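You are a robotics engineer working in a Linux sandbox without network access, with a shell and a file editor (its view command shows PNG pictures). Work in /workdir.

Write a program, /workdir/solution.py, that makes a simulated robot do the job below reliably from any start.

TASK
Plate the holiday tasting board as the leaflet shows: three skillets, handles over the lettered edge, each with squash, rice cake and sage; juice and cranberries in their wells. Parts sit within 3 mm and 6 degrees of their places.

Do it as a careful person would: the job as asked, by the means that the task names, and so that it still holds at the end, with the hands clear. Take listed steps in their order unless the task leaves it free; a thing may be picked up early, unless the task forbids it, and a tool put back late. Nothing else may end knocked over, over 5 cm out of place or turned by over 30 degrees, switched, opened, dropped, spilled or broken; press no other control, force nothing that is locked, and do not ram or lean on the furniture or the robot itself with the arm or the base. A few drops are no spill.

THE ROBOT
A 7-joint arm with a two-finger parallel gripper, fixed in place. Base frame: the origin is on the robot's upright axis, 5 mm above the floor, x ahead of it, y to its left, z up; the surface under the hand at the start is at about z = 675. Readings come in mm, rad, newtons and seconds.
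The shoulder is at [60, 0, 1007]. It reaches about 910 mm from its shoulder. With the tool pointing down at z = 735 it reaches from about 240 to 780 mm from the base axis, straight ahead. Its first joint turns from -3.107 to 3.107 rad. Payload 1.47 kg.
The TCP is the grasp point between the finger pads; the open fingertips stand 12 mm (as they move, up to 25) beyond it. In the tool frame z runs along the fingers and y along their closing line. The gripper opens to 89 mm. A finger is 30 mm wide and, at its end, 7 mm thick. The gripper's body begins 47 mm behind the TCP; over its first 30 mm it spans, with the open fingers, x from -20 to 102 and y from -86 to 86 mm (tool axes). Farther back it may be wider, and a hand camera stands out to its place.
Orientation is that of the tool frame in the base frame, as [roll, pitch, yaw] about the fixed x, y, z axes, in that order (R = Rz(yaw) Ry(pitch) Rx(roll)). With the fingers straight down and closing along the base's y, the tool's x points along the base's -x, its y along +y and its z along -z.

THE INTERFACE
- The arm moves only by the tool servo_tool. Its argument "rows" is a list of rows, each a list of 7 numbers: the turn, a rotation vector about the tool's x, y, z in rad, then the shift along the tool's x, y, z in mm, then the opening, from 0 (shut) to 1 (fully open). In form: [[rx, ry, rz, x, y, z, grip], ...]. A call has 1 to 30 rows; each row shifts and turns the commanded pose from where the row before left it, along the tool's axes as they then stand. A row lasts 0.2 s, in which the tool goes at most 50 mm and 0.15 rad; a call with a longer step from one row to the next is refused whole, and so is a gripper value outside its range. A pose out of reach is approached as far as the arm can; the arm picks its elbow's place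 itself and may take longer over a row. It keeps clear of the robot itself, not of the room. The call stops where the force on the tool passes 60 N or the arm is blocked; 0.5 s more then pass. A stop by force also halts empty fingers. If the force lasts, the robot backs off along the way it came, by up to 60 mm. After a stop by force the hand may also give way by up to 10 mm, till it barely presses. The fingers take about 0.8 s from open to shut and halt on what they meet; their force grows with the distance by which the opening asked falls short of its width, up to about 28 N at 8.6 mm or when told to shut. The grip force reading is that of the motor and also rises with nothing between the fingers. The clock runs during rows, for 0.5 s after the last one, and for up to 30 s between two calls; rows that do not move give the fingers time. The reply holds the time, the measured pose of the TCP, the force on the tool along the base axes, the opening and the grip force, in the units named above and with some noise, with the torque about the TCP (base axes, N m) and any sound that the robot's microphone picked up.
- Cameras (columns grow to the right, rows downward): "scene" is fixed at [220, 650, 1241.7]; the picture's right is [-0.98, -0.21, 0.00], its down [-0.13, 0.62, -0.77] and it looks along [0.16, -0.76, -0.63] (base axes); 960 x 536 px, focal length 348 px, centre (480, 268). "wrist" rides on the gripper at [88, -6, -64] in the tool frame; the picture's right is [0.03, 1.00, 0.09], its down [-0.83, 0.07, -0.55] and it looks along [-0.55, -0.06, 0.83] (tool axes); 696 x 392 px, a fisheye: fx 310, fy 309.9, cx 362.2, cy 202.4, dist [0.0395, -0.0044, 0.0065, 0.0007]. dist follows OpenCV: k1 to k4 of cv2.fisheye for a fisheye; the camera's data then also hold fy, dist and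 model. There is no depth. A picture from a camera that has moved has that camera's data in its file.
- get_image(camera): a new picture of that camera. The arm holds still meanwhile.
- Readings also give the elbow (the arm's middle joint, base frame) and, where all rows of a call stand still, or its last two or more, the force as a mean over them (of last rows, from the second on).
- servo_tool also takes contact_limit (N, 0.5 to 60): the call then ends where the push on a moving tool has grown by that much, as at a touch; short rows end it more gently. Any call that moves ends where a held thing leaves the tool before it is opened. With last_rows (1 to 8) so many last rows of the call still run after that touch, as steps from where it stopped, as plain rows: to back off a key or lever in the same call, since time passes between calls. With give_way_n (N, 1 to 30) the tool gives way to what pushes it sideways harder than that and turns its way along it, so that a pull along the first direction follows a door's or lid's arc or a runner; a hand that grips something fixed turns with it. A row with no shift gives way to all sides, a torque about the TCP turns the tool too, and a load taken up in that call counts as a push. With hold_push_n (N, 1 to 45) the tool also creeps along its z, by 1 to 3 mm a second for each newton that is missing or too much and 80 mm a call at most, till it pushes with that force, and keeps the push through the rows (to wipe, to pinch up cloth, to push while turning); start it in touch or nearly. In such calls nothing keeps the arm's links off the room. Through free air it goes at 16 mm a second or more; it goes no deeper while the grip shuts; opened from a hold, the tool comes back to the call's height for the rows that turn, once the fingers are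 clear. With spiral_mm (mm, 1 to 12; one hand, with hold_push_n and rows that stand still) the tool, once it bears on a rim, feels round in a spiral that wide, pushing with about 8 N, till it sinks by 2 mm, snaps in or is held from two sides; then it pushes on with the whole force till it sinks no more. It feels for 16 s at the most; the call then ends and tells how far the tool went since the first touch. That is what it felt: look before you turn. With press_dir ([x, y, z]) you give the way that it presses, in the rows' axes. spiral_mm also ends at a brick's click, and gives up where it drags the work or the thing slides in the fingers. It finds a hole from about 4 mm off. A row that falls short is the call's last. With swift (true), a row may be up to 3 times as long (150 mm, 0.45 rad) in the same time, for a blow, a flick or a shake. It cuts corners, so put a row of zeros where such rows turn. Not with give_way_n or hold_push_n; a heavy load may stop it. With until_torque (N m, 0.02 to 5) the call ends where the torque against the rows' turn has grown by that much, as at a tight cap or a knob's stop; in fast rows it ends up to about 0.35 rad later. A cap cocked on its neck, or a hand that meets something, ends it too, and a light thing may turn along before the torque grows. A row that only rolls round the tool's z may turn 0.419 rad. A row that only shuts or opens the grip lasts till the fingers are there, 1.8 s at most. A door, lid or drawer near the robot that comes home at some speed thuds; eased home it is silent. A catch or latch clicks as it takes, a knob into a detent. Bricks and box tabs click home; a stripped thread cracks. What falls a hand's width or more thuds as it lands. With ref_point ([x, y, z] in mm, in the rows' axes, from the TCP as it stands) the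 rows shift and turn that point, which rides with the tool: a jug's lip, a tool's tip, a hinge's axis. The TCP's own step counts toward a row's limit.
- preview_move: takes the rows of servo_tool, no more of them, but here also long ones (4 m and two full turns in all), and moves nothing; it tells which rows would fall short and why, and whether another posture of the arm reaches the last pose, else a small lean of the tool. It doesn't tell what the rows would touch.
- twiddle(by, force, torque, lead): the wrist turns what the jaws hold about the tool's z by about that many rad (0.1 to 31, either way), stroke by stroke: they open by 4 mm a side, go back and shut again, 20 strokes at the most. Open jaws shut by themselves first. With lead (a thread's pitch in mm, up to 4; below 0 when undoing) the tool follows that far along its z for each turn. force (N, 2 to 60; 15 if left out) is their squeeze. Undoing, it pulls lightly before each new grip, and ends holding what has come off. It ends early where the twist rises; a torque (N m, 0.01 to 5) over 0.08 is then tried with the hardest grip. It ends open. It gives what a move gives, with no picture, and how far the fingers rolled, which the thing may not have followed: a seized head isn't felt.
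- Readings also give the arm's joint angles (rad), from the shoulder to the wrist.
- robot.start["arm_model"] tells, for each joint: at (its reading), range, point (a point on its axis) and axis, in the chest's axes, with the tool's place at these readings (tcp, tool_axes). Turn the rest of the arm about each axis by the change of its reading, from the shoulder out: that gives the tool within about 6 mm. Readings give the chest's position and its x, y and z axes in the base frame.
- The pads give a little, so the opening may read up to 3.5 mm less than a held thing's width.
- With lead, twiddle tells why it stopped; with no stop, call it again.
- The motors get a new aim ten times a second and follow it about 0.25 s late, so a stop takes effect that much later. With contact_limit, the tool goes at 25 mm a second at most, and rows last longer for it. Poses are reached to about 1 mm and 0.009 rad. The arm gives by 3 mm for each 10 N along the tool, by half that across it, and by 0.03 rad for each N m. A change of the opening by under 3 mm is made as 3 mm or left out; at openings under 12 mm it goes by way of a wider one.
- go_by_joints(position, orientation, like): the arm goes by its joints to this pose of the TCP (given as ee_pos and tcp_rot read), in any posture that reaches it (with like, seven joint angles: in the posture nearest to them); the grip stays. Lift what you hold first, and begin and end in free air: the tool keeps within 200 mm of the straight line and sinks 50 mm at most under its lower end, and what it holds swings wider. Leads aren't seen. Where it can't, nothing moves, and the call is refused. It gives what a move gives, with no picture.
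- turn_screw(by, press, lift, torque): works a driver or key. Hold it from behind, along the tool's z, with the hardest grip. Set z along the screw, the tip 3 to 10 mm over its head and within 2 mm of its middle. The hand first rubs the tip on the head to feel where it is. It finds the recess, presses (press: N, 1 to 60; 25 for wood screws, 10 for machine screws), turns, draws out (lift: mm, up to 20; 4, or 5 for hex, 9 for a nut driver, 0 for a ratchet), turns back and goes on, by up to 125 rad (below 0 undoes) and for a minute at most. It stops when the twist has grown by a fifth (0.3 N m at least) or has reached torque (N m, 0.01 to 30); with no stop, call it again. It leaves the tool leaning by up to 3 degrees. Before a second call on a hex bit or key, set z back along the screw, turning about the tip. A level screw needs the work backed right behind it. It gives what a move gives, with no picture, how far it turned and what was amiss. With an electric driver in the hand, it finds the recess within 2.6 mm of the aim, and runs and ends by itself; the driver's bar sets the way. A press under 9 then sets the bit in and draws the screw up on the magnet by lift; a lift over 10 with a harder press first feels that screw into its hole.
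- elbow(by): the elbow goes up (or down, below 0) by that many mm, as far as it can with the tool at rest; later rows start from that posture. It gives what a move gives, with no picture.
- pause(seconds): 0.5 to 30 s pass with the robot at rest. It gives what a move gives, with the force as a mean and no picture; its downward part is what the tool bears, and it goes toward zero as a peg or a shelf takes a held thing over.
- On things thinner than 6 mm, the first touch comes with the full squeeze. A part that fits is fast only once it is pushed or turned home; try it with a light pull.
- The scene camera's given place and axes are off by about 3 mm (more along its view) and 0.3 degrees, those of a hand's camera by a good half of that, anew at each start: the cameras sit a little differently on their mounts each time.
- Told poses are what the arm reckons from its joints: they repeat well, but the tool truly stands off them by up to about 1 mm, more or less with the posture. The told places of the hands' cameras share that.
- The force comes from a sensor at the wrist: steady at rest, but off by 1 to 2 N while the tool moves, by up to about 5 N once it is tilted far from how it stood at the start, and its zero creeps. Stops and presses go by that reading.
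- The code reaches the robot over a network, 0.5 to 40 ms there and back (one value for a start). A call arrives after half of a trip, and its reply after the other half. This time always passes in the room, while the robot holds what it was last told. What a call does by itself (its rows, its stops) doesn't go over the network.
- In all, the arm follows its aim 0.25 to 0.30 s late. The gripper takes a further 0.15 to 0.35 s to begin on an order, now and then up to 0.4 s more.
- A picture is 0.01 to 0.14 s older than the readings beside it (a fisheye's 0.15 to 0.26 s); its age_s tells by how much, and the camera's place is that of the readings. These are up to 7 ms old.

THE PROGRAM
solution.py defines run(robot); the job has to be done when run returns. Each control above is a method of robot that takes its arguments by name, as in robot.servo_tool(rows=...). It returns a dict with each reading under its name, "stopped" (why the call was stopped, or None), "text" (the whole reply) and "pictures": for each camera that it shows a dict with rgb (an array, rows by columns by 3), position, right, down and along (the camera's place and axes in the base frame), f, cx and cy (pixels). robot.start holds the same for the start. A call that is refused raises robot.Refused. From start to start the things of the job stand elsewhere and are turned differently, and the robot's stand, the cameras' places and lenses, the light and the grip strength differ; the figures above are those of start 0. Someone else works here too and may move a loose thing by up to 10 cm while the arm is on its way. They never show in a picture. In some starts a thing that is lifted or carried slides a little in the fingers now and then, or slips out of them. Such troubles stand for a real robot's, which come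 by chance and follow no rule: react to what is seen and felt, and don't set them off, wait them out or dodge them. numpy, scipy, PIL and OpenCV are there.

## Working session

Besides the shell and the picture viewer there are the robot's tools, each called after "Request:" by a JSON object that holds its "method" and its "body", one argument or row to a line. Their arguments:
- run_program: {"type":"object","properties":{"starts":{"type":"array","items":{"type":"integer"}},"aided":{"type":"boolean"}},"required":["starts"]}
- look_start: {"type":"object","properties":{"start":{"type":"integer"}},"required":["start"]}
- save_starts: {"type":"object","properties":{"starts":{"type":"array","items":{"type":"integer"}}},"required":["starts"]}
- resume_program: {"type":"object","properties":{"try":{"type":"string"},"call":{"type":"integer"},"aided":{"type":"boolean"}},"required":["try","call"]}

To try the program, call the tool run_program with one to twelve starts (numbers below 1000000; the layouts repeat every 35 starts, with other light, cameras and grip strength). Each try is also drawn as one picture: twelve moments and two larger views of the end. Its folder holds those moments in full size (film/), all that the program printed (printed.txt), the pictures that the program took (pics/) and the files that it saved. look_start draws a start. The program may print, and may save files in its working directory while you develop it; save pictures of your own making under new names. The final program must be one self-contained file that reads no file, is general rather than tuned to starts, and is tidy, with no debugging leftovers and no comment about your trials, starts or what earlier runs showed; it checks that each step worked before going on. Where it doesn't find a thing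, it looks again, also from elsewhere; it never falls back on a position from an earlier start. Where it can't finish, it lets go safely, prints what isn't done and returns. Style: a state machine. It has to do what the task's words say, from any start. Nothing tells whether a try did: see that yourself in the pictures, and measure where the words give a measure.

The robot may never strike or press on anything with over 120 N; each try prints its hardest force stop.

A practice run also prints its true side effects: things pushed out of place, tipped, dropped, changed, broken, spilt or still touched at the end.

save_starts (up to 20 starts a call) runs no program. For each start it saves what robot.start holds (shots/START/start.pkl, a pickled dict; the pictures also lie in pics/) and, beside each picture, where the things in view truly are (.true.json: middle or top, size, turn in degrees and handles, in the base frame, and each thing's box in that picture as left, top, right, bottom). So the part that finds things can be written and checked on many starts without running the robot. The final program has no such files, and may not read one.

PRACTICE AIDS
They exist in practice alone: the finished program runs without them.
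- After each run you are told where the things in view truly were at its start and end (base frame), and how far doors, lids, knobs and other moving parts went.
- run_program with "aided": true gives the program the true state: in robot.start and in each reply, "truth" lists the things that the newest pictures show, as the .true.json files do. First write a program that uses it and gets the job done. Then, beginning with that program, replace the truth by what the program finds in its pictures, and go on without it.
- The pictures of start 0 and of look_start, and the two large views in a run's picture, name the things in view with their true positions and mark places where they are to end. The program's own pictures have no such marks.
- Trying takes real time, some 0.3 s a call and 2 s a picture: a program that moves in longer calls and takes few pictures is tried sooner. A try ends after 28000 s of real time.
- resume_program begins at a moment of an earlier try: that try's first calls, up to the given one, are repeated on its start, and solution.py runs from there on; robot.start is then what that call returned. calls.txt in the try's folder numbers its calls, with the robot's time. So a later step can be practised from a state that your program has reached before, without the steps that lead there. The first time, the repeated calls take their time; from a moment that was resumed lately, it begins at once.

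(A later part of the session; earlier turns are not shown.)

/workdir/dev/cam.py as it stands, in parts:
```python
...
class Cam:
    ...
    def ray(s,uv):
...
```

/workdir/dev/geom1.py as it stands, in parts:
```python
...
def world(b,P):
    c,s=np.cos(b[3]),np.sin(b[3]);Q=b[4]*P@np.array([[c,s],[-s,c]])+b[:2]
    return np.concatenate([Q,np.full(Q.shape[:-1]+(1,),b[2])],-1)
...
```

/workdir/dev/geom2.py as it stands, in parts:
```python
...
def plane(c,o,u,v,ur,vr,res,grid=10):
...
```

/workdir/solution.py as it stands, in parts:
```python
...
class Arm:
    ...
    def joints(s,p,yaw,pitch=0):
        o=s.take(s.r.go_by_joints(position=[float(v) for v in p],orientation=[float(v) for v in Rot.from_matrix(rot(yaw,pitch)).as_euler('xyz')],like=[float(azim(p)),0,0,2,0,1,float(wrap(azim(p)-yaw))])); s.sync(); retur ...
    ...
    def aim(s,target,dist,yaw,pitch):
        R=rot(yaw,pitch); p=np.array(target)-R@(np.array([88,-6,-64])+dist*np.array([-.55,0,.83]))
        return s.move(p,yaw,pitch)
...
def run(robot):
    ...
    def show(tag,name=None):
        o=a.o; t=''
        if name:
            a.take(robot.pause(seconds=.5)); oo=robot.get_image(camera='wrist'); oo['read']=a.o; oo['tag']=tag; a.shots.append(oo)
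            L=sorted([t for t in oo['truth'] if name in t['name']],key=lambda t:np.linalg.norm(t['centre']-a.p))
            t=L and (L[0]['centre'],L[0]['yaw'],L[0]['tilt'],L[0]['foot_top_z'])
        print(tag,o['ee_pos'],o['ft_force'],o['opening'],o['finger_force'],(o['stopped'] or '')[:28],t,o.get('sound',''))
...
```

```bash
cd /workdir
python3 - <<'EOF'
import sys; sys.path.insert(0,'dev')
from geom2 import *
from cam import Cam
from scipy.spatial.transform import Rotation as Rot
import copy
m=np.array([0.84,-1.68,2.0,1.5,-5.91,1.44])
def corr(c,m):
    d=copy.copy(c); d.p=c.p+m[:3]@c.R; d.R=Rot.from_rotvec(m[3:]/1000).as_matrix()@c.R; return d
S=pickle.load(open('runs/009_start0/shots.pkl','rb'))
S0=pickle.load(open('runs/008_start0/shots.pkl','rb'))
out=[]
for s in (S0[-2],S[2],S[11]):
    c=corr(Cam(s['pictures']['wrist']),m); R=Rot.from_euler('xyz',s['read']['tcp_rot']).as_matrix(); print(s['read']['opening'])
    out.append(plane(c,s['read']['ee_pos']+15*R[:,0],R[:,1],-R[:,2],(-90,10),(-60,50),.2))
I=[S[i]['pictures']['wrist']['rgb'][::-1,::-1,::-1][:340,90:590] for i in (1,3,13)]
cv2.imwrite('/tmp/a.png',np.vstack([np.hstack(out),np.hstack(I)]))
for s in range(0,25,2):
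    d=pickle.load(open(f'shots/{s}/start.pkl','rb'));p=d['pictures']['wrist'];R=Rot.from_euler('xyz',d['tcp_rot']).as_matrix();c=Cam(p)
    row=p['rgb'][int(p['cy'])].max(1); u=np.argmax(row>25)
    print(s,((p['position']-d['ee_pos'])@R).round(),(p['along']@R).round(2),p['f'],p['cx'],p['cy'],u,np.degrees(np.arccos(c.ray([u,p['cy']])@p['along'])).round(1))
EOF
```

```text
88.9
48.1
10.4
0 [ 88.  -7. -65.] [-0.55 -0.06  0.83] 310.0 362.2 202.4 0 63.4
2 [ 94.  -4. -70.] [-0.52 -0.01  0.85] 296.0 349.1 197.9 1 64.2
4 [ 89.  -0. -66.] [-0.47 -0.03  0.88] 322.2 336.7 203.3 0 56.9
6 [ 86.  -2. -69.] [-0.53  0.05  0.85] 318.7 335.0 200.4 0 59.2
8 [ 90.  -3. -69.] [-0.51  0.02  0.86] 330.9 351.9 190.5 0 58.9
10 [ 94.  -6. -70.] [-0.54 -0.03  0.84] 309.9 350.7 192.6 0 62.6
12 [ 87.  -5. -69.] [-0.53 -0.01  0.85] 290.4 332.2 188.2 0 61.7
14 [ 88.  -3. -70.] [-0.49 -0.04  0.87] 317.5 350.3 200.7 0 60.2
16 [ 90.   2. -68.] [-0.5   0.05  0.87] 295.2 359.1 201.1 0 63.4
18 [ 86.   3. -65.] [-0.47  0.04  0.88] 305.0 346.5 192.7 0 61.6
20 [ 89.  -3. -66.] [-0.48 -0.04  0.88] 335.7 348.1 200.4 0 58.3
22 [ 83.   2. -65.] [-0.56  0.03  0.83] 290.8 352.1 189.3 3 64.1
24 [ 88.  -5. -67.] [-0.54 -0.01  0.84] 295.9 335.4 199.6 0 62.1
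```

View /tmp/a.png

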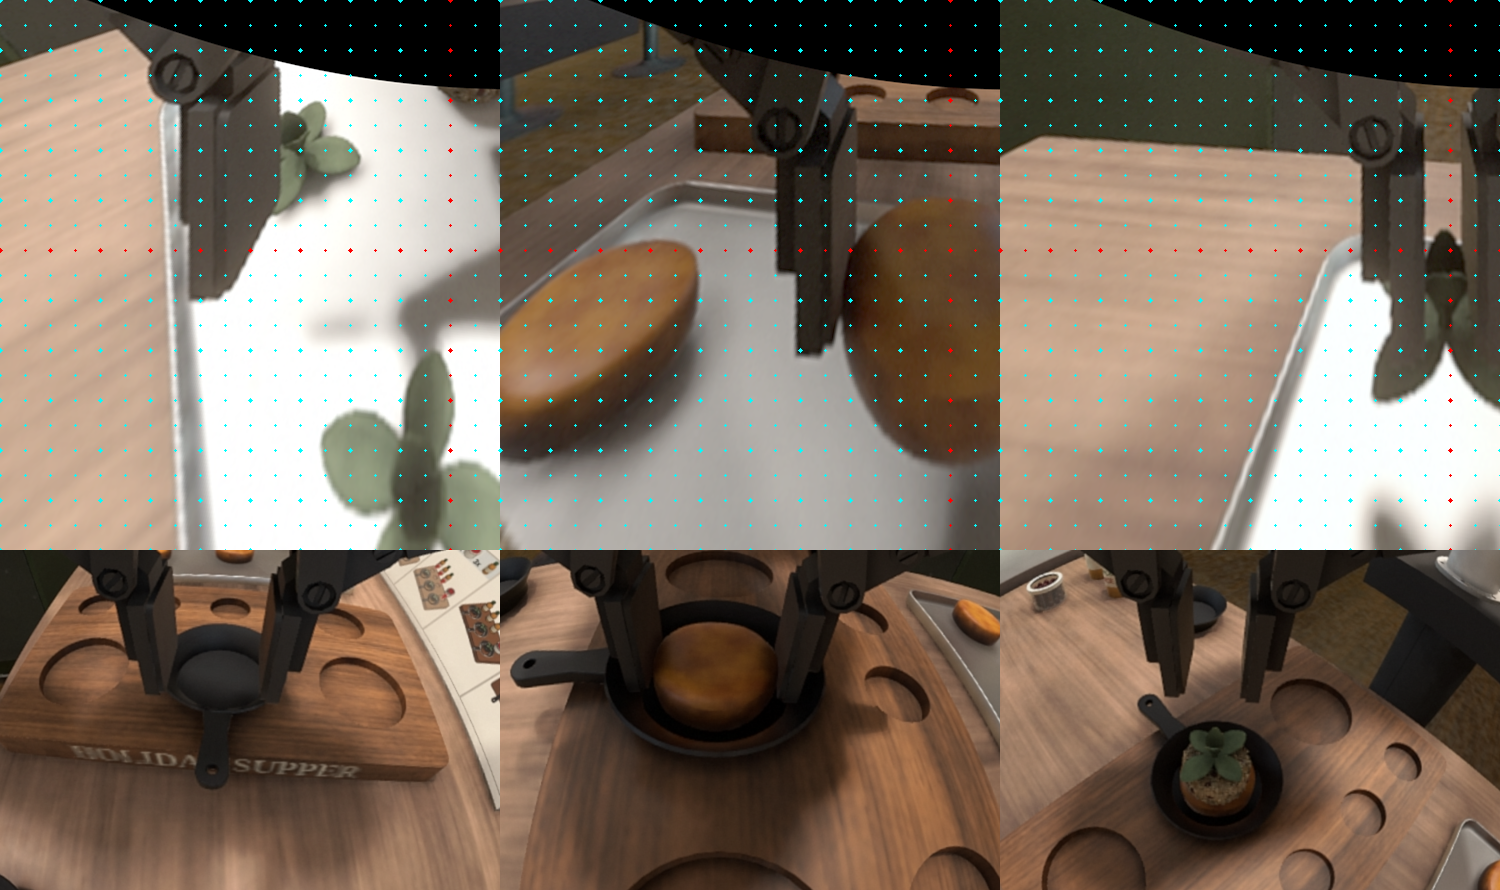

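```bash
mkdir -p /workdir/src; cd /workdir; cat > src/a_core.py <<'EOF'
"""Plates the holiday tasting board as its leaflet shows.

The hand's camera finds the table, the board and the parts. A state machine then takes the parts
in the leaflet's order (skillets, squash, rice cakes, sage, then pot and bottles), and for each
one looks, grips, carries, sets down and measures the result. Lengths are in mm, angles in rad.
"""
from dataclasses import dataclass, field
from enum import Enum, auto
from functools import cached_property

import cv2
import numpy as np
from scipy import ndimage
from scipy.optimize import least_squares
from scipy.spatial.transform import Rotation

# ---------------------------------------------------------------------------------- geometry

UP = np.array([0.0, 0.0, 1.0])
DOWNWARD = np.diag([1.0, -1.0, -1.0])
SHOULDER = np.array([60.0, 0.0, 1007.0])


def wrap(angle, period=2 * np.pi):
    return (angle + period / 2) % period - period / 2


def norm(vector):
    return np.linalg.norm(vector, axis=-1)


def heading(angle):
    return np.stack([np.cos(angle), np.sin(angle), np.zeros_like(angle)], axis=-1)


def about(axis, angle):
    return Rotation.from_euler(axis, angle).as_matrix()


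def azimuth(point):
    return np.arctan2(point[1] - SHOULDER[1], point[0] - SHOULDER[0])


def span(point):
    """Level distance from the shoulder."""
    return norm((point - SHOULDER)[:2])


def polar(distance, angle, z):
    return SHOULDER * [1, 1, 0] + distance * heading(angle) + z * UP


class Pose:
    """A rigid placement: position p and rotation matrix R."""

    def __init__(self, p=(0.0, 0.0, 0.0), R=None):
        self.p = np.array(p, float)
        self.R = np.eye(3) if R is None else R

    def __matmul__(self, other):
        if isinstance(other, Pose):
            return Pose(self.p + self.R @ other.p, self.R @ other.R)
        return self.p + np.asarray(other) @ self.R.T

    def inverse(self):
        return Pose(-self.p @ self.R, self.R.T)

    def shifted(self, step):
        return Pose(self.p + step, self.R)

    def at_height(self, z):
        return Pose([self.p[0], self.p[1], z], self.R)

    @property
    def yaw(self):
        return np.arctan2(self.R[1, 0], self.R[0, 0])

    @property
    def tilt(self):
        """Angle between the z axis and straight up."""
        return np.arccos(np.clip(self.R[2, 2], -1, 1))


def upright(point, yaw=0.0):
    return Pose(point, about("z", yaw))


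def tool_pose(point, yaw, pitch=0.0, roll=0.0):
    """Fingers down, camera on the side of yaw; pitch swings the fingers to that side."""
    return Pose(point, DOWNWARD @ about("ZYX", [-yaw, pitch, roll]))


def tool_angles(pose):
    """Yaw (counted from the arm's own direction, as the last joint does), pitch and roll."""
    yaw, pitch, roll = Rotation.from_matrix(DOWNWARD @ pose.R).as_euler("ZYX")
    return np.array([wrap(-yaw - azimuth(pose.p)), pitch, roll])


# --------------------------------------------------------------------------------------- arm

UPPER_ARM, FOREARM, WRIST_OFFSET, TOOL_LENGTH = 297.7, 351.2, 76.0, 247.0
FULL_OPENING = 89.0
WRIST_REACH = 640.0


class Setback(Exception):
    """A step did not work out."""


def tip_length(opening):
    """How far the fingertips stand beyond the TCP: they swing on links of 55 mm."""
    return np.sqrt(55.0 ** 2 - ((opening - 18.3) / 2) ** 2) - 29.7


def wrist_centre(pose):
    """The wrist's centre, from the shoulder, with the wrist's offset turned outward."""
    axis = pose.R[:, 2]
    flange = pose.p - TOOL_LENGTH * axis - SHOULDER
    across = flange - (flange @ axis) * axis
    return flange - WRIST_OFFSET * across / max(norm(across), 1.0)


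def spare_reach(pose):
    return WRIST_REACH - norm(wrist_centre(pose))


def elbow_up_joints(pose):
    """Rough joint angles that reach the pose with the elbow straight up."""
    wrist = wrist_centre(pose)
    d = np.clip(norm(wrist), 140.0, WRIST_REACH)
    lift = np.arccos((UPPER_ARM ** 2 + d ** 2 - FOREARM ** 2) / (2 * UPPER_ARM * d))
    bend = np.arccos((d ** 2 - UPPER_ARM ** 2 - FOREARM ** 2) / (2 * UPPER_ARM * FOREARM))
    shoulder = np.arctan2(norm(wrist[:2]), wrist[2]) - lift - 0.177
    elbow = bend + 0.4
    base = np.arctan2(wrist[1], wrist[0])
    lean = np.arcsin(pose.R[:, 2] @ heading(base))
    return [base, shoulder, 0.0, elbow, 0.0, np.pi - shoulder - elbow - lean, wrap(base - pose.yaw)]


class Arm:
    """Moves the tool through poses of the base frame and keeps the latest readings."""

    def __init__(self, robot):
        self.robot = robot
        self.read(robot.start)
        self.aim = self.pose
        self.asked_opening = FULL_OPENING

    def read(self, reply):
        self.pose = Pose(reply["ee_pos"], about("xyz", reply["tcp_rot"]))
        self.opening = reply["opening"]
        self.squeeze = reply["finger_force"]
        self.force = np.array(reply["ft_force"])
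        self.joints = reply["joint angles"]
        self.stopped = reply["stopped"]

    def rows(self, poses):
        grip = min(1.0, max(0.0, self.asked_opening / FULL_OPENING))
        steps = [a.inverse() @ b for a, b in zip([self.aim] + poses, poses)]
        return [[float(v) for v in (*Rotation.from_matrix(s.R).as_rotvec(), *s.p, grip)]
                for s in steps]

    def divide(self, waypoints, step):
        poses = []
        for a, b in zip([self.aim] + waypoints, waypoints):
            turn = Rotation.from_matrix(a.R.T @ b.R).as_rotvec()
            count = max(1, int(np.ceil(max(norm(b.p - a.p) / step, norm(turn) / 0.148))))
            poses += [Pose(a.p + t * (b.p - a.p), a.R @ Rotation.from_rotvec(t * turn).as_matrix())
                      for t in np.arange(1, count + 1) / count]
        return poses

    def move(self, waypoints, step=48.0, settle=0, touch=None):
        """Goes through the waypoints by rows of at most step; False if it was stopped."""
        poses = self.divide(waypoints, step)
        poses += poses[-1:] * settle
        guard = {} if touch is None else {"contact_limit": touch}
        for first in range(0, len(poses), 30):
            batch = poses[first:first + 30]
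            self.read(self.robot.servo_tool(rows=self.rows(batch), **guard))
            miss = batch[-1].inverse() @ self.pose
            if self.stopped or norm(miss.p) > 5 or Rotation.from_matrix(miss.R).magnitude() > 0.04:
                self.aim = self.aim_after_stop([self.aim] + batch)
                return False
            self.aim = batch[-1]
        if settle:
            self.ease_aim()
        return True

    def aim_after_stop(self, poses):
        """A stop leaves the commanded pose on the rows' line, level with the tool."""
        a, b = poses[0], poses[-1]
        way = b.p - a.p
        if np.abs(a.R - b.R).max() > 0.02 or norm(way) < 0.5:
            return self.pose
        point = a.p + way * ((self.pose.p - a.p) @ way) / (way @ way)
        return Pose(point, b.R) if norm(point - self.pose.p) < 2 else self.pose

    def ease_aim(self):
        """Keeps the record of the commanded pose from drifting away from the measured one."""
        miss = self.aim.inverse() @ self.pose
        self.aim = self.aim @ Pose(0.25 * miss.p, (Rotation.from_matrix(miss.R) ** 0.25).as_matrix())

    def can_reach(self, waypoints):
        kept = np.unique(np.linspace(0, len(waypoints) - 1, 30).round().astype(int))
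        try:
            reply = self.robot.preview_move(rows=self.rows([waypoints[i] for i in kept]))
        except self.robot.Refused:
            return False
        return "row" not in str(reply.get("would fall short", ""))

    def set_opening(self, opening):
        self.asked_opening = min(opening, FULL_OPENING)
        self.read(self.robot.servo_tool(rows=[[0.0] * 6 + self.rows([self.aim])[0][6:]]))

    def raise_elbow(self, pose):
        """Goes by the joints to the pose, in the posture that leaves the joints most room."""
        angles = Rotation.from_matrix(pose.R).as_euler("xyz")
        try:
            self.read(self.robot.go_by_joints(position=pose.p.tolist(), orientation=angles.tolist(),
                                              like=[float(q) for q in elbow_up_joints(pose)]))
        except self.robot.Refused:
            return False
        self.aim = self.pose if self.stopped else pose
        return not self.stopped

    @property
    def twisted(self):
        return abs(self.joints[2]) > 1.3 or abs(self.joints[4]) > 2.0

EOF
cat > src/b_things.py <<'EOF'

# ------------------------------------------------------------------------------------ things
# Proportions for a board of 320 x 180 x 22. The real width and height factors are measured.
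# A part's frame stands in the middle of its foot; a skillet's handle lies along -y, as does the
# board's lettered edge; the sage's long leaves lie along x.

BOARD_HALF = (160.0, 90.0)
BOARD_THICKNESS = 22.0
TRAY_FLOOR, TRAY_RIM = 3.3, 11.2
LEAFLET_HALF_WIDTH, LEAFLET_DEPTH, LEAFLET_HEIGHT = 208.0, 146.0, 235.0

# x, y and radius of the board's wells
SKILLET_WELLS = [(-102.0, -28.0, 34.7), (0.0, -28.0, 34.7), (102.0, -28.0, 34.7)]
BOTTLE_WELLS = [(0.0, 55.7, 17.6), (-61.3, 55.7, 17.6), (-122.6, 55.7, 17.6)]
POT_WELLS = [(97.5, 53.8, 24.3)]
WELLS = SKILLET_WELLS + BOTTLE_WELLS + POT_WELLS


@dataclass(frozen=True, eq=False)
class Kind:
    name: str
    profile: tuple       # (radius, height) of the outline, from the foot up
    wells: list          # where the parts of this kind belong
    seat: float          # height of the foot over the board's top when it is in place
    period: float = 0.0  # the turn after which it looks the same again; 0 if round
    soft: bool = False

    @property
    def radius(self):
        return max(r for r, _ in self.profile)

    @property
    def height(self):
        return self.profile[-1][1]


SKILLET = Kind("skillet", ((33.3, 0), (33.6, 8), (42.0, 21), (41.6, 22)), SKILLET_WELLS, -8.0,
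               period=2 * np.pi)
SQUASH = Kind("squash", ((22.5, 0), (24.3, 3), (24.3, 13), (22.5, 16)), SKILLET_WELLS, -4.0,
              soft=True)
RICE = Kind("rice cake", ((19.0, 0), (20.0, 2), (20.0, 18), (19.0, 20)), SKILLET_WELLS, 12.0,
            soft=True)
SAGE = Kind("sage", ((24.0, 0), (24.0, 6), (7.5, 8), (7.5, 20)), SKILLET_WELLS, 31.5,
            period=np.pi, soft=True)
POT = Kind("cranberry pot", ((20.5, 0), (24.0, 29), (25.5, 30), (25.5, 35)), POT_WELLS, -6.3)
BOTTLE = Kind("juice bottle", ((15.5, 0), (16.7, 2), (16.7, 55), (14.5, 63), (8.7, 73), (9.2, 74),
                               (9.2, 86)), BOTTLE_WELLS, -8.0)
KINDS = [SKILLET, SQUASH, RICE, SAGE, POT, BOTTLE]
STANDS_ON = {SQUASH: SKILLET, RICE: SQUASH, SAGE: RICE}


@dataclass(eq=False)
class Part:
    kind: Kind
    pose: Pose
    well: int = None      # which of its kind's wells it has been given
    placed: bool = False
    tries: int = 0
    failed_grasps: list = field(default_factory=list)


class World:
    """What is known of the table and the things on it."""

    def __init__(self):
        self.table = None    # height of its top
        self.board = None    # pose of the middle of its top
        self.leaflet = None  # pose of the middle of its lower edge, x to the rear
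        self.wide = 1.0
        self.tall = 1.0
        self.parts = []

    @property
    def scale(self):
        return np.array([self.wide, self.wide, self.tall])

    def of_kind(self, kind):
        return [part for part in self.parts if part.kind is kind]

    def place(self, kind, well):
        x, y, _ = kind.wells[well]
        return self.board @ Pose(self.scale * [x, y, kind.seat])

    def middle(self, kind, pose):
        return pose @ (self.scale * [0, -22 if kind is SKILLET else 0, kind.height / 2])

    def move_board(self, pose):
        """The board was seen at this pose; what is in place on it went along."""
        shift = pose @ self.board.inverse()
        for part in self.parts:
            if part.placed:
                part.pose = shift @ part.pose
        self.board = pose

    def obstacles(self, without=None):
        """Upright blocks with rounded corners: x, y, yaw, half sizes, rounding, top."""
        blocks = [(0, 0, 0, 5000, 5000, 0, self.table)]

        def add(pose, x, y, half_x, half_y, rounding, top):
            at = pose @ (self.scale * [x, y, top])
            blocks.append((at[0], at[1], pose.yaw, half_x * self.wide, half_y * self.wide,
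                           rounding * self.wide, at[2]))

        if self.board is not None:
            add(self.board, 0, 0, *BOARD_HALF, 0, 0)
        if self.leaflet is not None:
            for t in np.arange(12) / 12:
                front = t * LEAFLET_DEPTH
                add(self.leaflet, (front + 170) / 2, 0, (170 - front) / 2, LEAFLET_HALF_WIDTH + 5, 3,
                    (t + 1 / 12) * LEAFLET_HEIGHT)
        for part in self.parts:
            if part is without:
                continue
            if part.pose.tilt > 0.3:
                for radius, z in part.kind.profile:
                    at = part.pose @ (self.scale * [0, 0, z])
                    radius *= self.wide
                    blocks.append((at[0], at[1], 0, 5, 5, radius, at[2] + radius))
                continue
            for radius, z in part.kind.profile[1:]:
                add(part.pose, 0, 0, 0, 0, radius, z)
            if part.kind is SKILLET:
                add(part.pose, 0, -60, 0, 18, 8.5, 22)
        return Obstacles(np.array(blocks, float))


class Obstacles:
    def __init__(self, blocks):
        self.blocks = blocks

    def gaps(self, points):
        """Level distance from each point to each block near them, and its height over the block."""
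        middle = points[:, :2].mean(axis=0)
        extent = norm(points[:, :2] - middle).max() + 40
        b = self.blocks
        b = b[norm(b[:, :2] - middle) < extent + norm(b[:, 3:5]) + b[:, 5]]
        dx, dy = points[:, :1] - b[:, 0], points[:, 1:2] - b[:, 1]
        cos, sin = np.cos(b[:, 2]), np.sin(b[:, 2])
        u = np.maximum(np.abs(cos * dx + sin * dy) - b[:, 3], 0)
        v = np.maximum(np.abs(cos * dy - sin * dx) - b[:, 4], 0)
        return np.hypot(u, v) - b[:, 5], points[:, 2:] - b[:, 6]

    def clearance(self, points):
        aside, above = self.gaps(points)
        return np.where(aside > 0, np.maximum(aside, above), above).min()

    def lift_needed(self, points, margin_aside, margin_above):
        aside, above = self.gaps(points)
        return (margin_above - above)[aside < margin_aside].max()

EOF
cat > src/d_plan.py <<'EOF'

# ---------------------------------------------------------------------------------- planning

PAD_HALF_WIDTH = 15.0


def grid(xs, ys, zs):
    return np.stack(np.meshgrid(xs, ys, zs), axis=-1).reshape(-1, 3).astype(float)


def finger_points(opening):
    """Points on both fingers, in the tool frame."""
    inner, tip = opening / 2, tip_length(opening)
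    across = np.linspace(-PAD_HALF_WIDTH, PAD_HALF_WIDTH, 5)
    one = np.vstack([grid(across, [inner, inner + 7], [tip, tip - 8]),
                     grid(across, [inner, inner + 12], [tip - 17, tip - 28]),
                     grid(across[::2], [inner + 18], [tip - 40])])
    return np.vstack([one, one * [1, -1, 1]])


def body_points(opening):
    """Points on the finger links, the gripper's body, the camera and the wrist."""
    inner, tip = opening / 2, tip_length(opening)
    link = np.vstack([grid([-20, 0, 20], [inner + 30], [tip - 53]),
                      grid([-20, 0, 20], [inner + 42, max(inner + 42, 68)], [-47])])
    ring = heading(np.linspace(0, 2 * np.pi, 24, endpoint=False))
    return np.vstack([link, link * [1, -1, 1],
                      grid(np.linspace(-20, 20, 4), np.linspace(-40, 40, 7), [-47]),
                      grid(np.linspace(30, 106, 7), np.linspace(-28, 28, 5), [-47]),
                      grid([110], np.linspace(-28, 28, 5), [-75, -100]),
                      ring * [40, 54, 0] - [0, 0, 72], ring * [44, 54, 0] - [0, 0, 110],
                      ring * 50 - [0, 0, 160], ring * 55 - [0, 0, 220], ring * 60 - [0, 0, 290]])


def hand_points(opening):
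    return np.vstack([finger_points(opening), body_points(opening)])


def part_points(world, kind):
    ring = heading(np.linspace(0, 2 * np.pi, 16, endpoint=False))
    points = [ring * radius + z * UP for radius, z in kind.profile] + [ring * kind.radius / 2]
    if kind is SKILLET:
        points.append(grid([-8, 8], np.linspace(-86, -46, 5), [14]))
    return np.vstack(points) * world.scale


@dataclass
class Hold:
    """One way to hold a part."""
    tool: Pose    # the tool in the part's frame
    width: float  # expected width between the pads
    gap: float    # how much wider the fingers stand to come and go
    cost: float


def pad_hold(point, yaw, pitch, width, gap, cost=0.0):
    """The pads close on the upright line through point and reach down to its height."""
    R = tool_pose([0, 0, 0], yaw, pitch).R
    corner = -PAD_HALF_WIDTH * np.sign(pitch)
    on_line = R @ [corner * min(abs(pitch) / 0.7, 0.85), 0, tip_length(width)]
    lowest = R @ [corner, 0, tip_length(width)]
    tool = Pose(point - np.array([on_line[0], on_line[1], lowest[2]]), R)
    return Hold(tool, width, gap, cost + 4 * abs(pitch) + 6 * pitch ** 2)


def holds(world, part):
    kind, wide, tall = part.kind, world.wide, world.tall
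    over_rim = (TRAY_RIM - TRAY_FLOOR) * tall + 1.5
    if kind is SKILLET:
        found = [pad_hold(world.scale * [0, -(63 + 15 * abs(pitch)), 11.5 - 5 * abs(pitch)],
                          side * np.pi / 2, pitch, 17.3 * wide, 16)
                 for side in (-1, 1) for pitch in np.arange(0, 0.91, 0.15)]
        for angle in np.radians(np.arange(-45, 226, 15)):
            for side in (-1, 1):
                R = tool_pose([0, 0, 0], angle + side * np.pi / 2, 0, side * rim_lean(world)).R
                wall = world.scale * (35.3 * heading(angle) + 11 * UP)
                found.append(Hold(Pose(wall - tip_length(6) * R[:, 2], R), 5.7 * wide, 14, 12.0))
        return found
    if kind is SQUASH:
        return [pad_hold(max(over_rim, 16 * tall - 6) * UP, 0, pitch, 48.1 * wide, 9, 10 * pitch)
                for pitch in np.arange(0, 0.61, 0.1)]
    if kind is RICE:
        return [pad_hold((over_rim + 0.5) * UP, 0, pitch, 38.6 * wide, 10)
                for pitch in np.arange(0, 0.73, 0.12)]
    if kind is SAGE:
        return [pad_hold(over_rim * UP, np.pi / 4 + skew, pitch,
                         wide * np.hypot(10.45 * np.cos(skew), 15.1 * np.sin(skew)), 12, 6 * abs(skew))
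                for skew in np.radians(np.arange(-75, 91, 15)) for pitch in np.arange(0, 0.73, 0.12)]
    if kind is POT:
        return [pad_hold(18 * tall * UP, 0, pitch, 50.5 * wide, 12)
                for pitch in np.arange(0, 1.06, 0.15)]
    return [pad_hold(73 * tall * UP, 0, pitch, 19.3 * wide, 16) for pitch in np.arange(0, 1.06, 0.15)]


def rim_lean(world):
    """How far the skillet's wall leans outward."""
    return np.arctan(0.72 * world.wide / world.tall)


def same_poses(kind, pose):
    """All poses in which the part looks as it does in this one."""
    turns = np.arange(0, 2 * np.pi - 1e-6, kind.period or np.pi / 12)
    return [pose @ upright([0, 0, 0], turn) for turn in turns]


def approach(pose, distance):
    """The pose from which the fingers go straight in: from above, in the plane of the pads."""
    closing = pose.R[:, 1]
    way = UP - (UP @ closing) * closing
    return pose.shifted(distance * way / norm(way))


def posture_cost(pose, headroom=0.0):
    """How awkward the pose is for the arm; infinite if it is out of reach."""
    spare = min(spare_reach(pose), spare_reach(pose.shifted(headroom * UP)))
    twist = abs(tool_angles(pose)[0])
    cramp = min(norm(wrist_centre(pose)[:2]), span(pose @ [105, 0, -60]))
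    if spare < 0 or twist > 3.3 or cramp < 105 or pose.tilt < np.radians(108):
        return np.inf
    return (2 * max(0, 1 - spare / 30) + 20 * max(0, twist - 2.6) ** 2 + 0.1 * twist
            + 3 * max(0, 1 - (cramp - 105) / 100))


def grasp_cost(pose, hold, obstacles):
    cost = posture_cost(pose, headroom=45)
    if not np.isfinite(cost):
        return cost
    fingers = finger_points(hold.width + hold.gap)
    aside, above = obstacles.gaps(fingers)
    finger_room = aside[above < 1.5].min(initial=50)
    body_room = obstacles.clearance(body_points(hold.width + hold.gap))
    if finger_room < 1 or body_room < 2:
        return np.inf
    return cost + 8 * max(0, 1 - finger_room / 10) ** 2 + 8 * max(0, 1 - body_room / 25) ** 2


@dataclass
class Plan:
    hold: Hold
    pick: Pose    # of the tool
    target: Pose  # of the part, in the board's frame
    cost: float


def plans(world, part, targets):
    """Ways to bring the part to one of the targets (pose, extra cost), the best first."""
    obstacles = world.obstacles(without=part)
    if part.kind is SQUASH:
        obstacles = World.obstacles(without_skillet_walls(world), without=part)
    found = []
    for hold in holds(world, part):
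        picks = [pose @ hold.tool for pose in same_poses(part.kind, part.pose)]
        picks = [(grasp_cost(pick, hold, obstacles) + failure_cost(part, pick), pick) for pick in picks]
        picks = [(cost, pick) for cost, pick in picks if np.isfinite(cost)]
        for target, extra in targets if picks else []:
            put = target @ hold.tool
            put_cost = hold.cost + extra + grasp_cost(put, hold, obstacles)
            if np.isfinite(put_cost):
                cost, pick = min(((cost + 0.15 * abs(wrap(put.yaw - pick.yaw)), pick)
                                  for cost, pick in picks), key=lambda option: option[0])
                found.append(Plan(hold, pick, world.board.inverse() @ target, put_cost + cost))
    return sorted(found, key=lambda plan: plan.cost)


def without_skillet_walls(world):
    """The world as fingers see it that are to go into a skillet."""
    other = World()
    other.__dict__.update(world.__dict__, parts=[
        part for part in world.parts if not (part.kind is SKILLET and part.placed)])
    return other


def failure_cost(part, pick):
    return sum(6.0 for failed in part.failed_grasps
               if norm(failed.p - pick.p) < 25 and np.abs(failed.R - pick.R).max() < 0.3)


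def route(start, goal, points, obstacles, margin=14.0):
    """Waypoints round the base from start to goal, as low as the things in the way allow."""
    a, b = (np.array([span(pose.p), azimuth(pose.p), pose.p[2], *tool_angles(pose)])
            for pose in (start, goal))
    d = b - a
    travel = np.hypot(d[0], d[1] * max(a[0], b[0]))
    count = int(max(travel / 42, (abs(d[1] + d[3]) + norm(d[4:])) / 0.14)) + 1

    def waypoint(t, z):
        distance, angle, _, yaw, pitch, roll = a + t * d
        pose = tool_pose(polar(distance, angle, z), angle + yaw, pitch, roll)
        for _ in range(60):
            if spare_reach(pose) >= (0 if 0 < t < 1 else -4):
                break
            pose = pose.shifted(-5 * heading(angle))
        return pose

    steps = np.linspace(0, 1, count + 1)
    heights = a[2] + steps * d[2]
    if travel > 2 or count > 1:
        for _ in range(2):
            lifts = [obstacles.lift_needed(waypoint(t, z) @ points, 18.0, margin)
                     for t, z in zip(steps, heights)]
            heights = np.maximum(heights, ndimage.maximum_filter1d(heights + lifts, 3))
    return [waypoint(t, z) for t, z in zip(steps, heights)] + [goal]


CAMERA_IN_TOOL = np.array([88.0, 0.0, -67.0])
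SIGHT_IN_TOOL = np.array([-np.sin(0.33), 0.0, np.cos(0.33)])  # passes well clear of the fingers


def viewpoints(point, distance, yaw, pitch, obstacles, opening):
    """Tool poses that show the point from about that distance, yaw and pitch, the best first."""
    found = []
    for turn in np.radians(np.arange(-150, 181, 30)):
        for lean in (0.0, 0.2, 0.45, 0.75):
            for farther in (0, 35, 70, 130):
                R = tool_pose([0, 0, 0], yaw + turn, min(pitch + lean, 1.1)).R
                pose = Pose(point - R @ (CAMERA_IN_TOOL + (distance + farther) * SIGHT_IN_TOOL), R)
                cost = 0.3 * posture_cost(pose) + 2 * abs(turn) + 3 * lean + farther / 40
                if np.isfinite(cost):
                    found.append((cost, pose))
    hand = hand_points(opening)
    for _, pose in sorted(found, key=lambda option: option[0]):
        if obstacles.clearance(pose @ hand) > 20:
            yield pose

EOF
cat > dev/aided_job.py <<'EOF'
import pickle
NAMES={SKILLET:'skillet',SQUASH:'squash',RICE:'rice',SAGE:'sage',BOTTLE:'bottle',POT:'pot'}
def run(robot):
    arm=Arm(robot); W=World(); shots=[]; T0=robot.start['truth']
    def pic(tag,part=None):
        o=robot.get_image(camera='wrist')
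        shots.append(dict(tag=tag,pic=o['pictures']['wrist'],truth=o['truth'],p=arm.pose.p,R=arm.pose.R,opening=arm.opening,kind=part and part.kind.name,at=part and part.pose.p))
        for k in KINDS:
            L=[t for t in o['truth'] if NAMES[k] in t['name']]; P=W.of_kind(k)
            if len(L)==len(P):
                for t,q in zip(L,P):
                    new=topose(k,t); q.tilt=t['tilt']
                    if q is not part and norm(new.p-q.pose.p)>4: print('   MOVED',k.name,q.pose.p.round(),new.p.round(),t['tilt'],'seen at',tag,part and part.kind.name)
                    q.pose=new
        b=[t for t in o['truth'] if 'board' in t['name']]
        if b and norm(b[0]['centre'][:2]-W.board.p[:2])>2:
            print('   BOARD MOVED',W.board.p,b[0]['centre'],b[0]['yaw']); W.board=upright([*b[0]['centre'][:2],W.board.p[2]],np.radians(b[0]['yaw']))
    def topose(k,t):
        P=upright([*t['centre'][:2],t['foot_top_z'][0]+(0.8 if k is SAGE else 0)],np.radians(t['yaw']))
        return P@Pose([0,21.8*W.wide,0]) if k is SKILLET else P
    b=T0[0]; W.wide=b['size'][0]/320; W.tall=T0[2]['size'][2]/86; W.table=(b['foot_top_z'][0]+T0[2]['foot_top_z'][0]+b['foot_top_z'][1]-22*W.tall)/3
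    W.board=upright([*b['centre'][:2],W.table+22*W.tall],np.radians(b['yaw']))
    for k in KINDS: W.parts+=[Part(k,topose(k,t)) for t in T0 if NAMES[k] in t['name']]
    def safe(az): return tool_pose(polar(490,az,W.table+250),az)
    def travel(goal,held=None,extra=None,settle=2):
        pts=hand_points(arm.asked_opening)
        if extra is not None: pts=np.vstack([pts,extra])
        way=route(arm.aim,goal,pts,W.obstacles(held))
        if held is None and (arm.twisted and norm(goal.p-arm.aim.p)>200 or not arm.can_reach(way)):
            print('   reset',arm.joints)
            up=Pose(polar(min(span(arm.aim.p),490),azimuth(arm.aim.p),W.table+220),arm.aim.R)
            arm.move(route(arm.aim,up,pts,W.obstacles())); arm.raise_elbow(safe(azimuth(goal.p)))
            way=route(arm.aim,goal,pts,W.obstacles())
        ok=arm.move(way,settle=settle)
        if not ok: print('   travel stopped',arm.stopped,arm.joints,arm.pose.p,goal.p.round())
        return ok
    try:
        shots.append(dict(tag='start',pic=robot.start['pictures']['wrist'],scene=robot.start['pictures']['scene'],truth=T0,p=arm.pose.p,R=arm.pose.R,opening=arm.opening))
        az0=azimuth(arm.pose.p); z0=arm.pose.p[2]
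        arm.raise_elbow(tool_pose(polar(430,az0,z0),az0,0.3)); arm.move([arm.aim],settle=1); pic('first')
        arm.move([tool_pose(polar(520,az0,z0),az0,0.6)],settle=2); pic('first')
        azs=[azimuth(q.pose.p) for q in W.parts]
        for k,az in enumerate(np.arange(min(azs)-0.2,max(azs)+0.3,0.26)):
            travel(tool_pose(polar(410 if k%2 else 530,az,W.table+235),az,0.42 if k%2 else 0.8)); pic('survey')
        for dy in (0,2.0,-2.0):
            travel(next(viewpoints(W.board.p,300,azimuth(W.board.p)+dy,0.1,W.obstacles(),89))); pic('board')
        for kind in KINDS:
            for well,part in enumerate(W.of_kind(kind)):
              for attempt in range(3):
                if getattr(part,'tilt',0)>20: print('   TIPPED',part.tilt); break
                targets=[(t,0) for t in same_poses(kind,W.place(kind,well))]
                P=plans(W,part,targets)
                if not P: print('NO PLAN',kind.name,part.pose.p); break
                pl=P[0]; dist=230 if kind is SKILLET else 170 if kind is not BOTTLE else 210
                arm.asked_opening=pl.hold.width+pl.hold.gap
                was=part.pose
                travel(next(viewpoints(W.middle(kind,part.pose),dist,pl.pick.yaw,max(0,tool_angles(pl.pick)[1]),W.obstacles(),arm.asked_opening))); pic('look',part)
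                if norm(was.p-part.pose.p)>3: print('   TARGET MOVED',was.p.round(),part.pose.p.round()); continue
                travel(approach(pl.pick,30),held=part,settle=0)
                ok=arm.move([pl.pick],step=5,touch=4,settle=1)
                e1=(arm.pose.p-pl.pick.p).round(1)
                if kind.soft:
                    ask=pl.hold.width-1.0; arm.set_opening(ask); f0=arm.squeeze
                    for i in range(3):
                        if arm.squeeze>2.3: break
                        ask-=(3.7-arm.squeeze)/3.2; arm.set_opening(pl.hold.width+4); arm.set_opening(ask)
                else: arm.set_opening(pl.hold.width-(2.5 if kind is POT else 9)); f0=0
                print(kind.name,well,'r',round(span(pl.pick.p)),'cost',round(pl.cost,1),tool_angles(pl.pick).round(2),ok,e1,'w/s',round(arm.opening/W.wide,1),f0,arm.squeeze,end=' ')
                rel=arm.pose.inverse()@part.pose; w0=arm.opening
                arm.move([approach(pl.pick,25)],step=12,settle=2); pic('lifted',part)
                if arm.stopped: print('   LIFT STOP',arm.stopped)
                put=W.board@pl.target@pl.hold.tool
                hover=put.shifted((22 if kind is SQUASH else 16)*UP)
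                ok=travel(hover,held=part,extra=pl.hold.tool.inverse()@part_points(W,kind)); pic('hover',part)
                rel2=arm.pose.inverse()@part.pose
                if norm(rel2.p-rel.p)>2 or part.tilt>1 or abs(arm.opening-w0)>.4 or abs(wrap(rel.yaw-rel2.yaw))>.06: print('\n   SLID',(rel2.p-rel.p).round(1),round(np.degrees(wrap(rel.yaw-rel2.yaw))),part.tilt,arm.opening,arm.squeeze,part.pose.p.round())
                if norm(rel2.p-rel.p)>20: continue
                e2=(arm.pose.p-hover.p).round(1)
                near=put.shifted((4+(8 if not kind.soft else 2 if kind is SQUASH else 0))*UP)
                arm.move([near],step=5,touch=3,settle=1); e3=(arm.pose.p-near.p).round(1)
                arm.aim=Pose(arm.pose.p,arm.aim.R); arm.move([near]); e4=(arm.pose.p-near.p).round(1)
                ok=arm.move([put.shifted((2.7 if kind is SQUASH else -2)*UP)],step=.8 if kind.soft else 1.5,touch=1.5 if kind.soft else 3)
                print('|',e2,e3,e4,(arm.pose.p-put.p).round(1),ok,end=' ')
                arm.set_opening(arm.opening+(2.6 if kind is SQUASH else pl.hold.gap))
                arm.move([approach(arm.aim,25)],step=12)
                travel(next(viewpoints(W.middle(kind,W.place(kind,well)),dist,put.yaw,0,W.obstacles(),arm.asked_opening))); pic('check',part)
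                err=W.place(kind,well).inverse()@part.pose
                print('=>',err.p.round(1),round(np.degrees(wrap(err.yaw,kind.period))) if kind.period else '',part.tilt)
                part.placed=True
                if norm(err.p[:2])<3: break
        travel(next(viewpoints(W.board.p,330,azimuth(W.board.p),0.3,W.obstacles(),89))); pic('final')
    finally:
        pickle.dump(shots,open('shots.pkl','wb'))
EOF
cat src/a_core.py src/b_things.py src/d_plan.py dev/aided_job.py > solution.py; python3 -c "
import solution as S,numpy as np
W=S.World()
for side in(-1,1): print(S.tool_pose([0,0,0],0+side*np.pi/2,0,side*.6).R[:,2])
print(S.tool_pose([0,0,0],0,.3).R[:,2])"; df -h /workdir | tail -1
```

```text
[-5.64642473e-01 -5.55111512e-17 -8.25335615e-01]
[-5.64642473e-01  5.55111512e-17 -8.25335615e-01]
[ 0.29552021  0.         -0.95533649]
/dev/vda        252G  1.6G   80G   2% /
```

Request:
{"method": "run_program", "body": {
  "starts": [1,5,7],
  "aided": true
}}

```text
start 1: the program ran to its end; ended at 52 s after 45 calls; force stops 0; side effects: none; picture: runs/010_start1/film.png
truly, at the start (base frame, mm): tasting board middle [449.0, -144.0, 674.0], turned -4.0 degrees; mini skillet middle [319.0, -320.0, 674.0], turned 5.0 degrees; small juice bottle middle [280.0, -423.0, 704.0], turned 24.0 degrees; squash slice middle [381.0, 61.0, 675.0], turned 121.0 degrees; rice cake middle [382.0, 142.0, 677.0], turned -21.0 degrees; sage tip middle [406.0, 210.0, 676.0], turned -63.0 degrees; mini skillet middle [431.0, -343.0, 674.0], turned 7.0 degrees; small juice bottle middle [412.0, -526.0, 704.0], turned -25.0 degrees; squash slice middle [460.0, 63.0, 675.0], turned 42.0 degrees; rice cake middle [450.0, 135.0, 677.0],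 turned 137.0 degrees; sage tip middle [484.0, 192.0, 676.0], turned -55.0 degrees; mini skillet middle [542.0, -337.0, 674.0], turned -13.0 degrees; small juice bottle middle [667.0, -415.0, 704.0], turned 162.0 degrees; squash slice middle [538.0, 36.0, 675.0], turned -143.0 degrees; rice cake middle [522.0, 101.0, 677.0], turned 177.0 degrees; sage tip middle [561.0, 174.0, 676.0], turned -47.0 degrees
truly, at the end (base frame, mm): tasting board middle [449.0, -144.0, 674.0], turned -4.0 degrees; mini skillet middle [319.0, -320.0, 674.0], turned 5.0 degrees; small juice bottle middle [280.0, -423.0, 704.0], turned 24.0 degrees; squash slice middle [381.0, 61.0, 675.0], turned 121.0 degrees; rice cake middle [382.0, 142.0, 677.0], turned -21.0 degrees; sage tip middle [406.0, 210.0, 676.0], turned -63.0 degrees; mini skillet middle [431.0, -343.0, 674.0], turned 7.0 degrees; small juice bottle middle [412.0, -526.0, 704.0], turned -25.0 degrees; squash slice middle [460.0, 63.0, 675.0], turned 42.0 degrees; rice cake middle [450.0, 135.0, 677.0], turned 137.0 degrees; sage tip middle [484.0, 192.0, 676.0], turned -55.0 degrees; mini skillet middle [542.0, -337.0, 674.0], turned -13.0 degrees; small juice bottle middle [667.0, -415.0, 704.0], turned 162.0 degrees; squash slice middle [538.0, 36.0, 675.0], turned -143.0 degrees; rice cake middle [522.0, 101.0, 677.0], turned 177.0 degrees; sage tip middle [561.0, 174.0, 676.0], turned -47.0 degrees
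NO PLAN skillet [ 316.96938014 -296.78990878  664.        ]
NO PLAN skillet [ 428.16059664 -319.87491535  664.        ]
NO PLAN skillet [ 547.24107838 -314.29839545  664.        ]
NO PLAN squash [381.  61. 668.]
NO PLAN squash [460.  63. 668.]
NO PLAN squash [538.  36. 668.]
NO PLAN rice cake [382. 142. 668.]
NO PLAN rice cake [450. 135. 668.]
NO PLAN rice cake [522. 101. 668.]
NO PLAN sage [406.  210.  666.8]
NO PLAN sage [484.  192.  666.8]
NO PLAN sage [561.  174.  666.8]
NO PLAN juice bottle [ 280. -423.  664.]
NO PLAN juice bottle [ 412. -526.  664.]
NO PLAN juice bottle [ 667. -415.  664.]

start 5: the program ran to its end; ended at 51 s after 45 calls; force stops 0; side effects: none; picture: runs/010_start5/film.png
truly, at the start (base frame, mm): tasting board middle [531.0, -6.0, 811.0], turned 84.0 degrees; mini skillet middle [279.0, -263.0, 811.0], turned -6.0 degrees; small juice bottle middle [309.0, -60.0, 846.0], turned -72.0 degrees; squash slice middle [465.0, 341.0, 811.0], turned -42.0 degrees; rice cake middle [485.0, 415.0, 813.0], turned -124.0 degrees; sage tip middle [537.0, 495.0, 813.0], turned -72.0 degrees; mini skillet middle [390.0, -297.0, 811.0], turned -23.0 degrees; small juice bottle middle [427.0, -427.0, 846.0], turned -27.0 degrees; squash slice middle [546.0, 305.0, 811.0], turned 43.0 degrees; rice cake middle [566.0, 389.0, 813.0], turned -144.0 degrees; sage tip middle [618.0, 463.0, 813.0], turned -64.0 degrees; mini skillet middle [519.0, -307.0, 811.0], turned -10.0 degrees; small juice bottle middle [394.0, -536.0, 846.0], turned 167.0 degrees; squash slice middle [621.0, 257.0, 811.0], turned 68.0 degrees; rice cake middle [660.0, 330.0, 813.0], turned -57.0 degrees; sage tip middle [700.0, 431.0, 813.0], turned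 -56.0 degrees
truly, at the end (base frame, mm): tasting board middle [531.0, -6.0, 811.0], turned 84.0 degrees; mini skillet middle [279.0, -263.0, 811.0], turned -6.0 degrees; small juice bottle middle [309.0, -60.0, 846.0], turned -72.0 degrees; squash slice middle [465.0, 341.0, 811.0], turned -42.0 degrees; rice cake middle [485.0, 415.0, 813.0], turned -124.0 degrees; sage tip middle [537.0, 495.0, 813.0], turned -72.0 degrees; mini skillet middle [390.0, -297.0, 811.0], turned -23.0 degrees; small juice bottle middle [427.0, -427.0, 846.0], turned -27.0 degrees; squash slice middle [546.0, 305.0, 811.0], turned 43.0 degrees; rice cake middle [566.0, 389.0, 813.0], turned -144.0 degrees; sage tip middle [618.0, 463.0, 813.0], turned -64.0 degrees; mini skillet middle [519.0, -307.0, 811.0], turned -10.0 degrees; small juice bottle middle [394.0, -536.0, 846.0], turned 167.0 degrees; squash slice middle [621.0, 257.0, 811.0], turned 68.0 degrees; rice cake middle [660.0, 330.0, 813.0], turned -57.0 degrees; sage tip middle [700.0, 431.0, 813.0], turned -56.0 degrees
NO PLAN skillet [ 281.57068156 -238.54159871  798.        ]
NO PLAN skillet [ 399.60929948 -274.36190908  798.        ]
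NO PLAN skillet [ 523.27055134 -282.78049983  798.        ]
NO PLAN squash [465. 341. 802.]
NO PLAN squash [546. 305. 802.]
NO PLAN squash [621. 257. 802.]
NO PLAN rice cake [485. 415. 802.]
NO PLAN rice cake [566. 389. 802.]
NO PLAN rice cake [660. 330. 802.]
NO PLAN sage [537.  495.  801.8]
NO PLAN sage [618.  463.  801.8]
NO PLAN sage [700.  431.  801.8]
NO PLAN juice bottle [309. -60. 799.]
NO PLAN juice bottle [ 427. -427.  799.]
NO PLAN juice bottle [ 394. -536.  799.]

start 7: the program ran to its end; ended at 50 s after 42 calls; force stops 0; side effects: none; picture: runs/010_start7/film.png
truly, at the start (base frame, mm): tasting board middle [580.0, -120.0, 761.0], turned -88.0 degrees; mini skillet middle [513.0, -589.0, 761.0], turned -2.0 degrees; small juice bottle middle [517.0, -470.0, 790.0], turned 74.0 degrees; squash slice middle [523.0, 141.0, 762.0], turned -77.0 degrees; rice cake middle [516.0, 225.0, 764.0], turned 47.0 degrees; sage tip middle [536.0, 298.0, 764.0], turned -49.0 degrees; mini skillet middle [382.0, -227.0, 761.0], turned -15.0 degrees; small juice bottle middle [700.0, -443.0, 790.0], turned -38.0 degrees; squash slice middle [605.0, 160.0, 762.0], turned 173.0 degrees; rice cake middle [598.0, 240.0, 764.0], turned 118.0 degrees; sage tip middle [613.0, 300.0, 764.0], turned -41.0 degrees; mini skillet middle [535.0, -377.0, 761.0], turned -109.0 degrees; small juice bottle middle [406.0, -504.0, 790.0], turned 180.0 degrees; squash slice middle [707.0, 150.0, 762.0], turned 133.0 degrees; rice cake middle [662.0, 224.0, 764.0], turned 102.0 degrees; sage tip middle [690.0, 302.0, 764.0], turned -33.0 degrees
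truly, at the end (base frame, mm): tasting board middle [580.0, -120.0, 761.0], turned -88.0 degrees; mini skillet middle [513.0, -589.0, 761.0], turned -2.0 degrees; small juice bottle middle [517.0, -470.0, 790.0], turned 74.0 degrees; squash slice middle [523.0, 141.0, 762.0], turned -77.0 degrees; rice cake middle [516.0, 225.0, 764.0], turned 47.0 degrees; sage tip middle [536.0, 298.0, 764.0], turned -49.0 degrees; mini skillet middle [382.0, -227.0, 761.0], turned -15.0 degrees; small juice bottle middle [700.0, -443.0, 790.0], turned -38.0 degrees; squash slice middle [605.0, 160.0, 762.0], turned 173.0 degrees; rice cake middle [598.0, 240.0, 764.0], turned 118.0 degrees; sage tip middle [613.0, 300.0, 764.0], turned -41.0 degrees; mini skillet middle [535.0, -377.0, 761.0], turned -109.0 degrees; small juice bottle middle [406.0, -504.0, 790.0], turned 180.0 degrees; squash slice middle [707.0, 150.0, 762.0], turned 133.0 degrees; rice cake middle [662.0, 224.0, 764.0], turned 102.0 degrees; sage tip middle [690.0, 302.0, 764.0], turned -33.0 degrees
NO PLAN skillet [ 513.83213487 -565.17077497  751.        ]
NO PLAN skillet [ 388.17121661 -203.96870608  751.        ]
NO PLAN skillet [ 557.54470854 -384.76276568  751.        ]
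NO PLAN squash [523. 141. 755.]
NO PLAN squash [605. 160. 755.]
NO PLAN squash [707. 150. 755.]
NO PLAN rice cake [516. 225. 755.]
NO PLAN rice cake [598. 240. 755.]
NO PLAN rice cake [662. 224. 755.]
NO PLAN sage [536.  298.  754.8]
NO PLAN sage [613.  300.  754.8]
NO PLAN sage [690.  302.  754.8]
NO PLAN juice bottle [ 517. -470.  751.]
NO PLAN juice bottle [ 700. -443.  751.]
NO PLAN juice bottle [ 406. -504.  751.]
```

```bash
cd /workdir; ls runs | tail -3
```

```text
010_start1
010_start5
010_start7
```

```bash
cd /workdir; python3 - <<'EOF'
t=open('src/d_plan.py').read()
t=t.replace("""    fingers = finger_points(hold.width + hold.gap)
    aside, above = obstacles.gaps(fingers)
""","""    aside, above = obstacles.gaps(pose @ finger_points(hold.width + hold.gap))
""").replace("obstacles.clearance(body_points(hold.width + hold.gap))","obstacles.clearance(pose @ body_points(hold.width + hold.gap))")
t=t.replace("def finger_points(","@lru_cache\ndef finger_points(").replace("def body_points(","@lru_cache\ndef body_points(")
open('src/d_plan.py','w').write(t)
t=open('src/a_core.py').read().replace("import cached_property","import cached_property, lru_cache");open('src/a_core.py','w').write(t)
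EOF
cat src/a_core.py src/b_things.py src/d_plan.py dev/aided_job.py > solution.py
cat > dev/plantest.py <<'EOF'
import sys,json,time; sys.path.insert(0,'.')
from solution import *
NAMES={SKILLET:'skillet',SQUASH:'squash',RICE:'rice',SAGE:'sage',BOTTLE:'bottle',POT:'pot'}
for s in range(25):
    T0=json.load(open(f'shots/{s}/pics/000_scene.true.json'))['things']; W=World()
    b=T0[0]; W.wide=b['size'][0]/320; W.tall=T0[2]['size'][2]/86; W.table=b['foot_top_z'][0]
    W.board=upright([*b['centre'][:2],W.table+22*W.tall],np.radians(b['yaw']))
    def topose(k,t):
        P=upright([*t['centre'][:2],t['foot_top_z'][0]+(0.8 if k is SAGE else 0)],np.radians(t['yaw']))
        return P@Pose([0,21.8*W.wide,0]) if k is SKILLET else P
    for k in KINDS: W.parts+=[Part(k,topose(k,t)) for t in T0 if NAMES[k] in t['name']]
    out=[];t0=time.time()
    for k in KINDS:
        for well,part in enumerate(W.of_kind(k)):
            P=plans(W,part,[(t,0) for t in same_poses(k,W.place(k,well))])
            if not P: out.append(f'NONE {k.name} r{span(part.pose.p):.0f}')
            elif P[0].cost>7: a=tool_angles(P[0].pick); out.append(f'{k.name[:4]} r{span(part.pose.p):.0f} c{P[0].cost:.0f} p{a[1]:.2f} ro{a[2]:.1f};')
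            part.pose=W.place(k,well); part.placed=True
    print(s,round(time.time()-t0),*out)
EOF
python3 dev/plantest.py
```

```text
0 1
1 1
2 1
3 1
4 1
5 1
6 1
7 1 skil r725 c9 p0.45 ro-0.0;
8 1
9 1
10 1 skil r762 c11 p0.75 ro-0.0;
11 1
12 1
13 1
14 1 skil r840 c8 p0.60 ro0.0;
15 1
16 1 NONE skillet r802
17 1
18 1
19 1 skil r749 c9 p0.60 ro0.0;
20 1
21 1
22 1
23 1
24 1 NONE skillet r808
```

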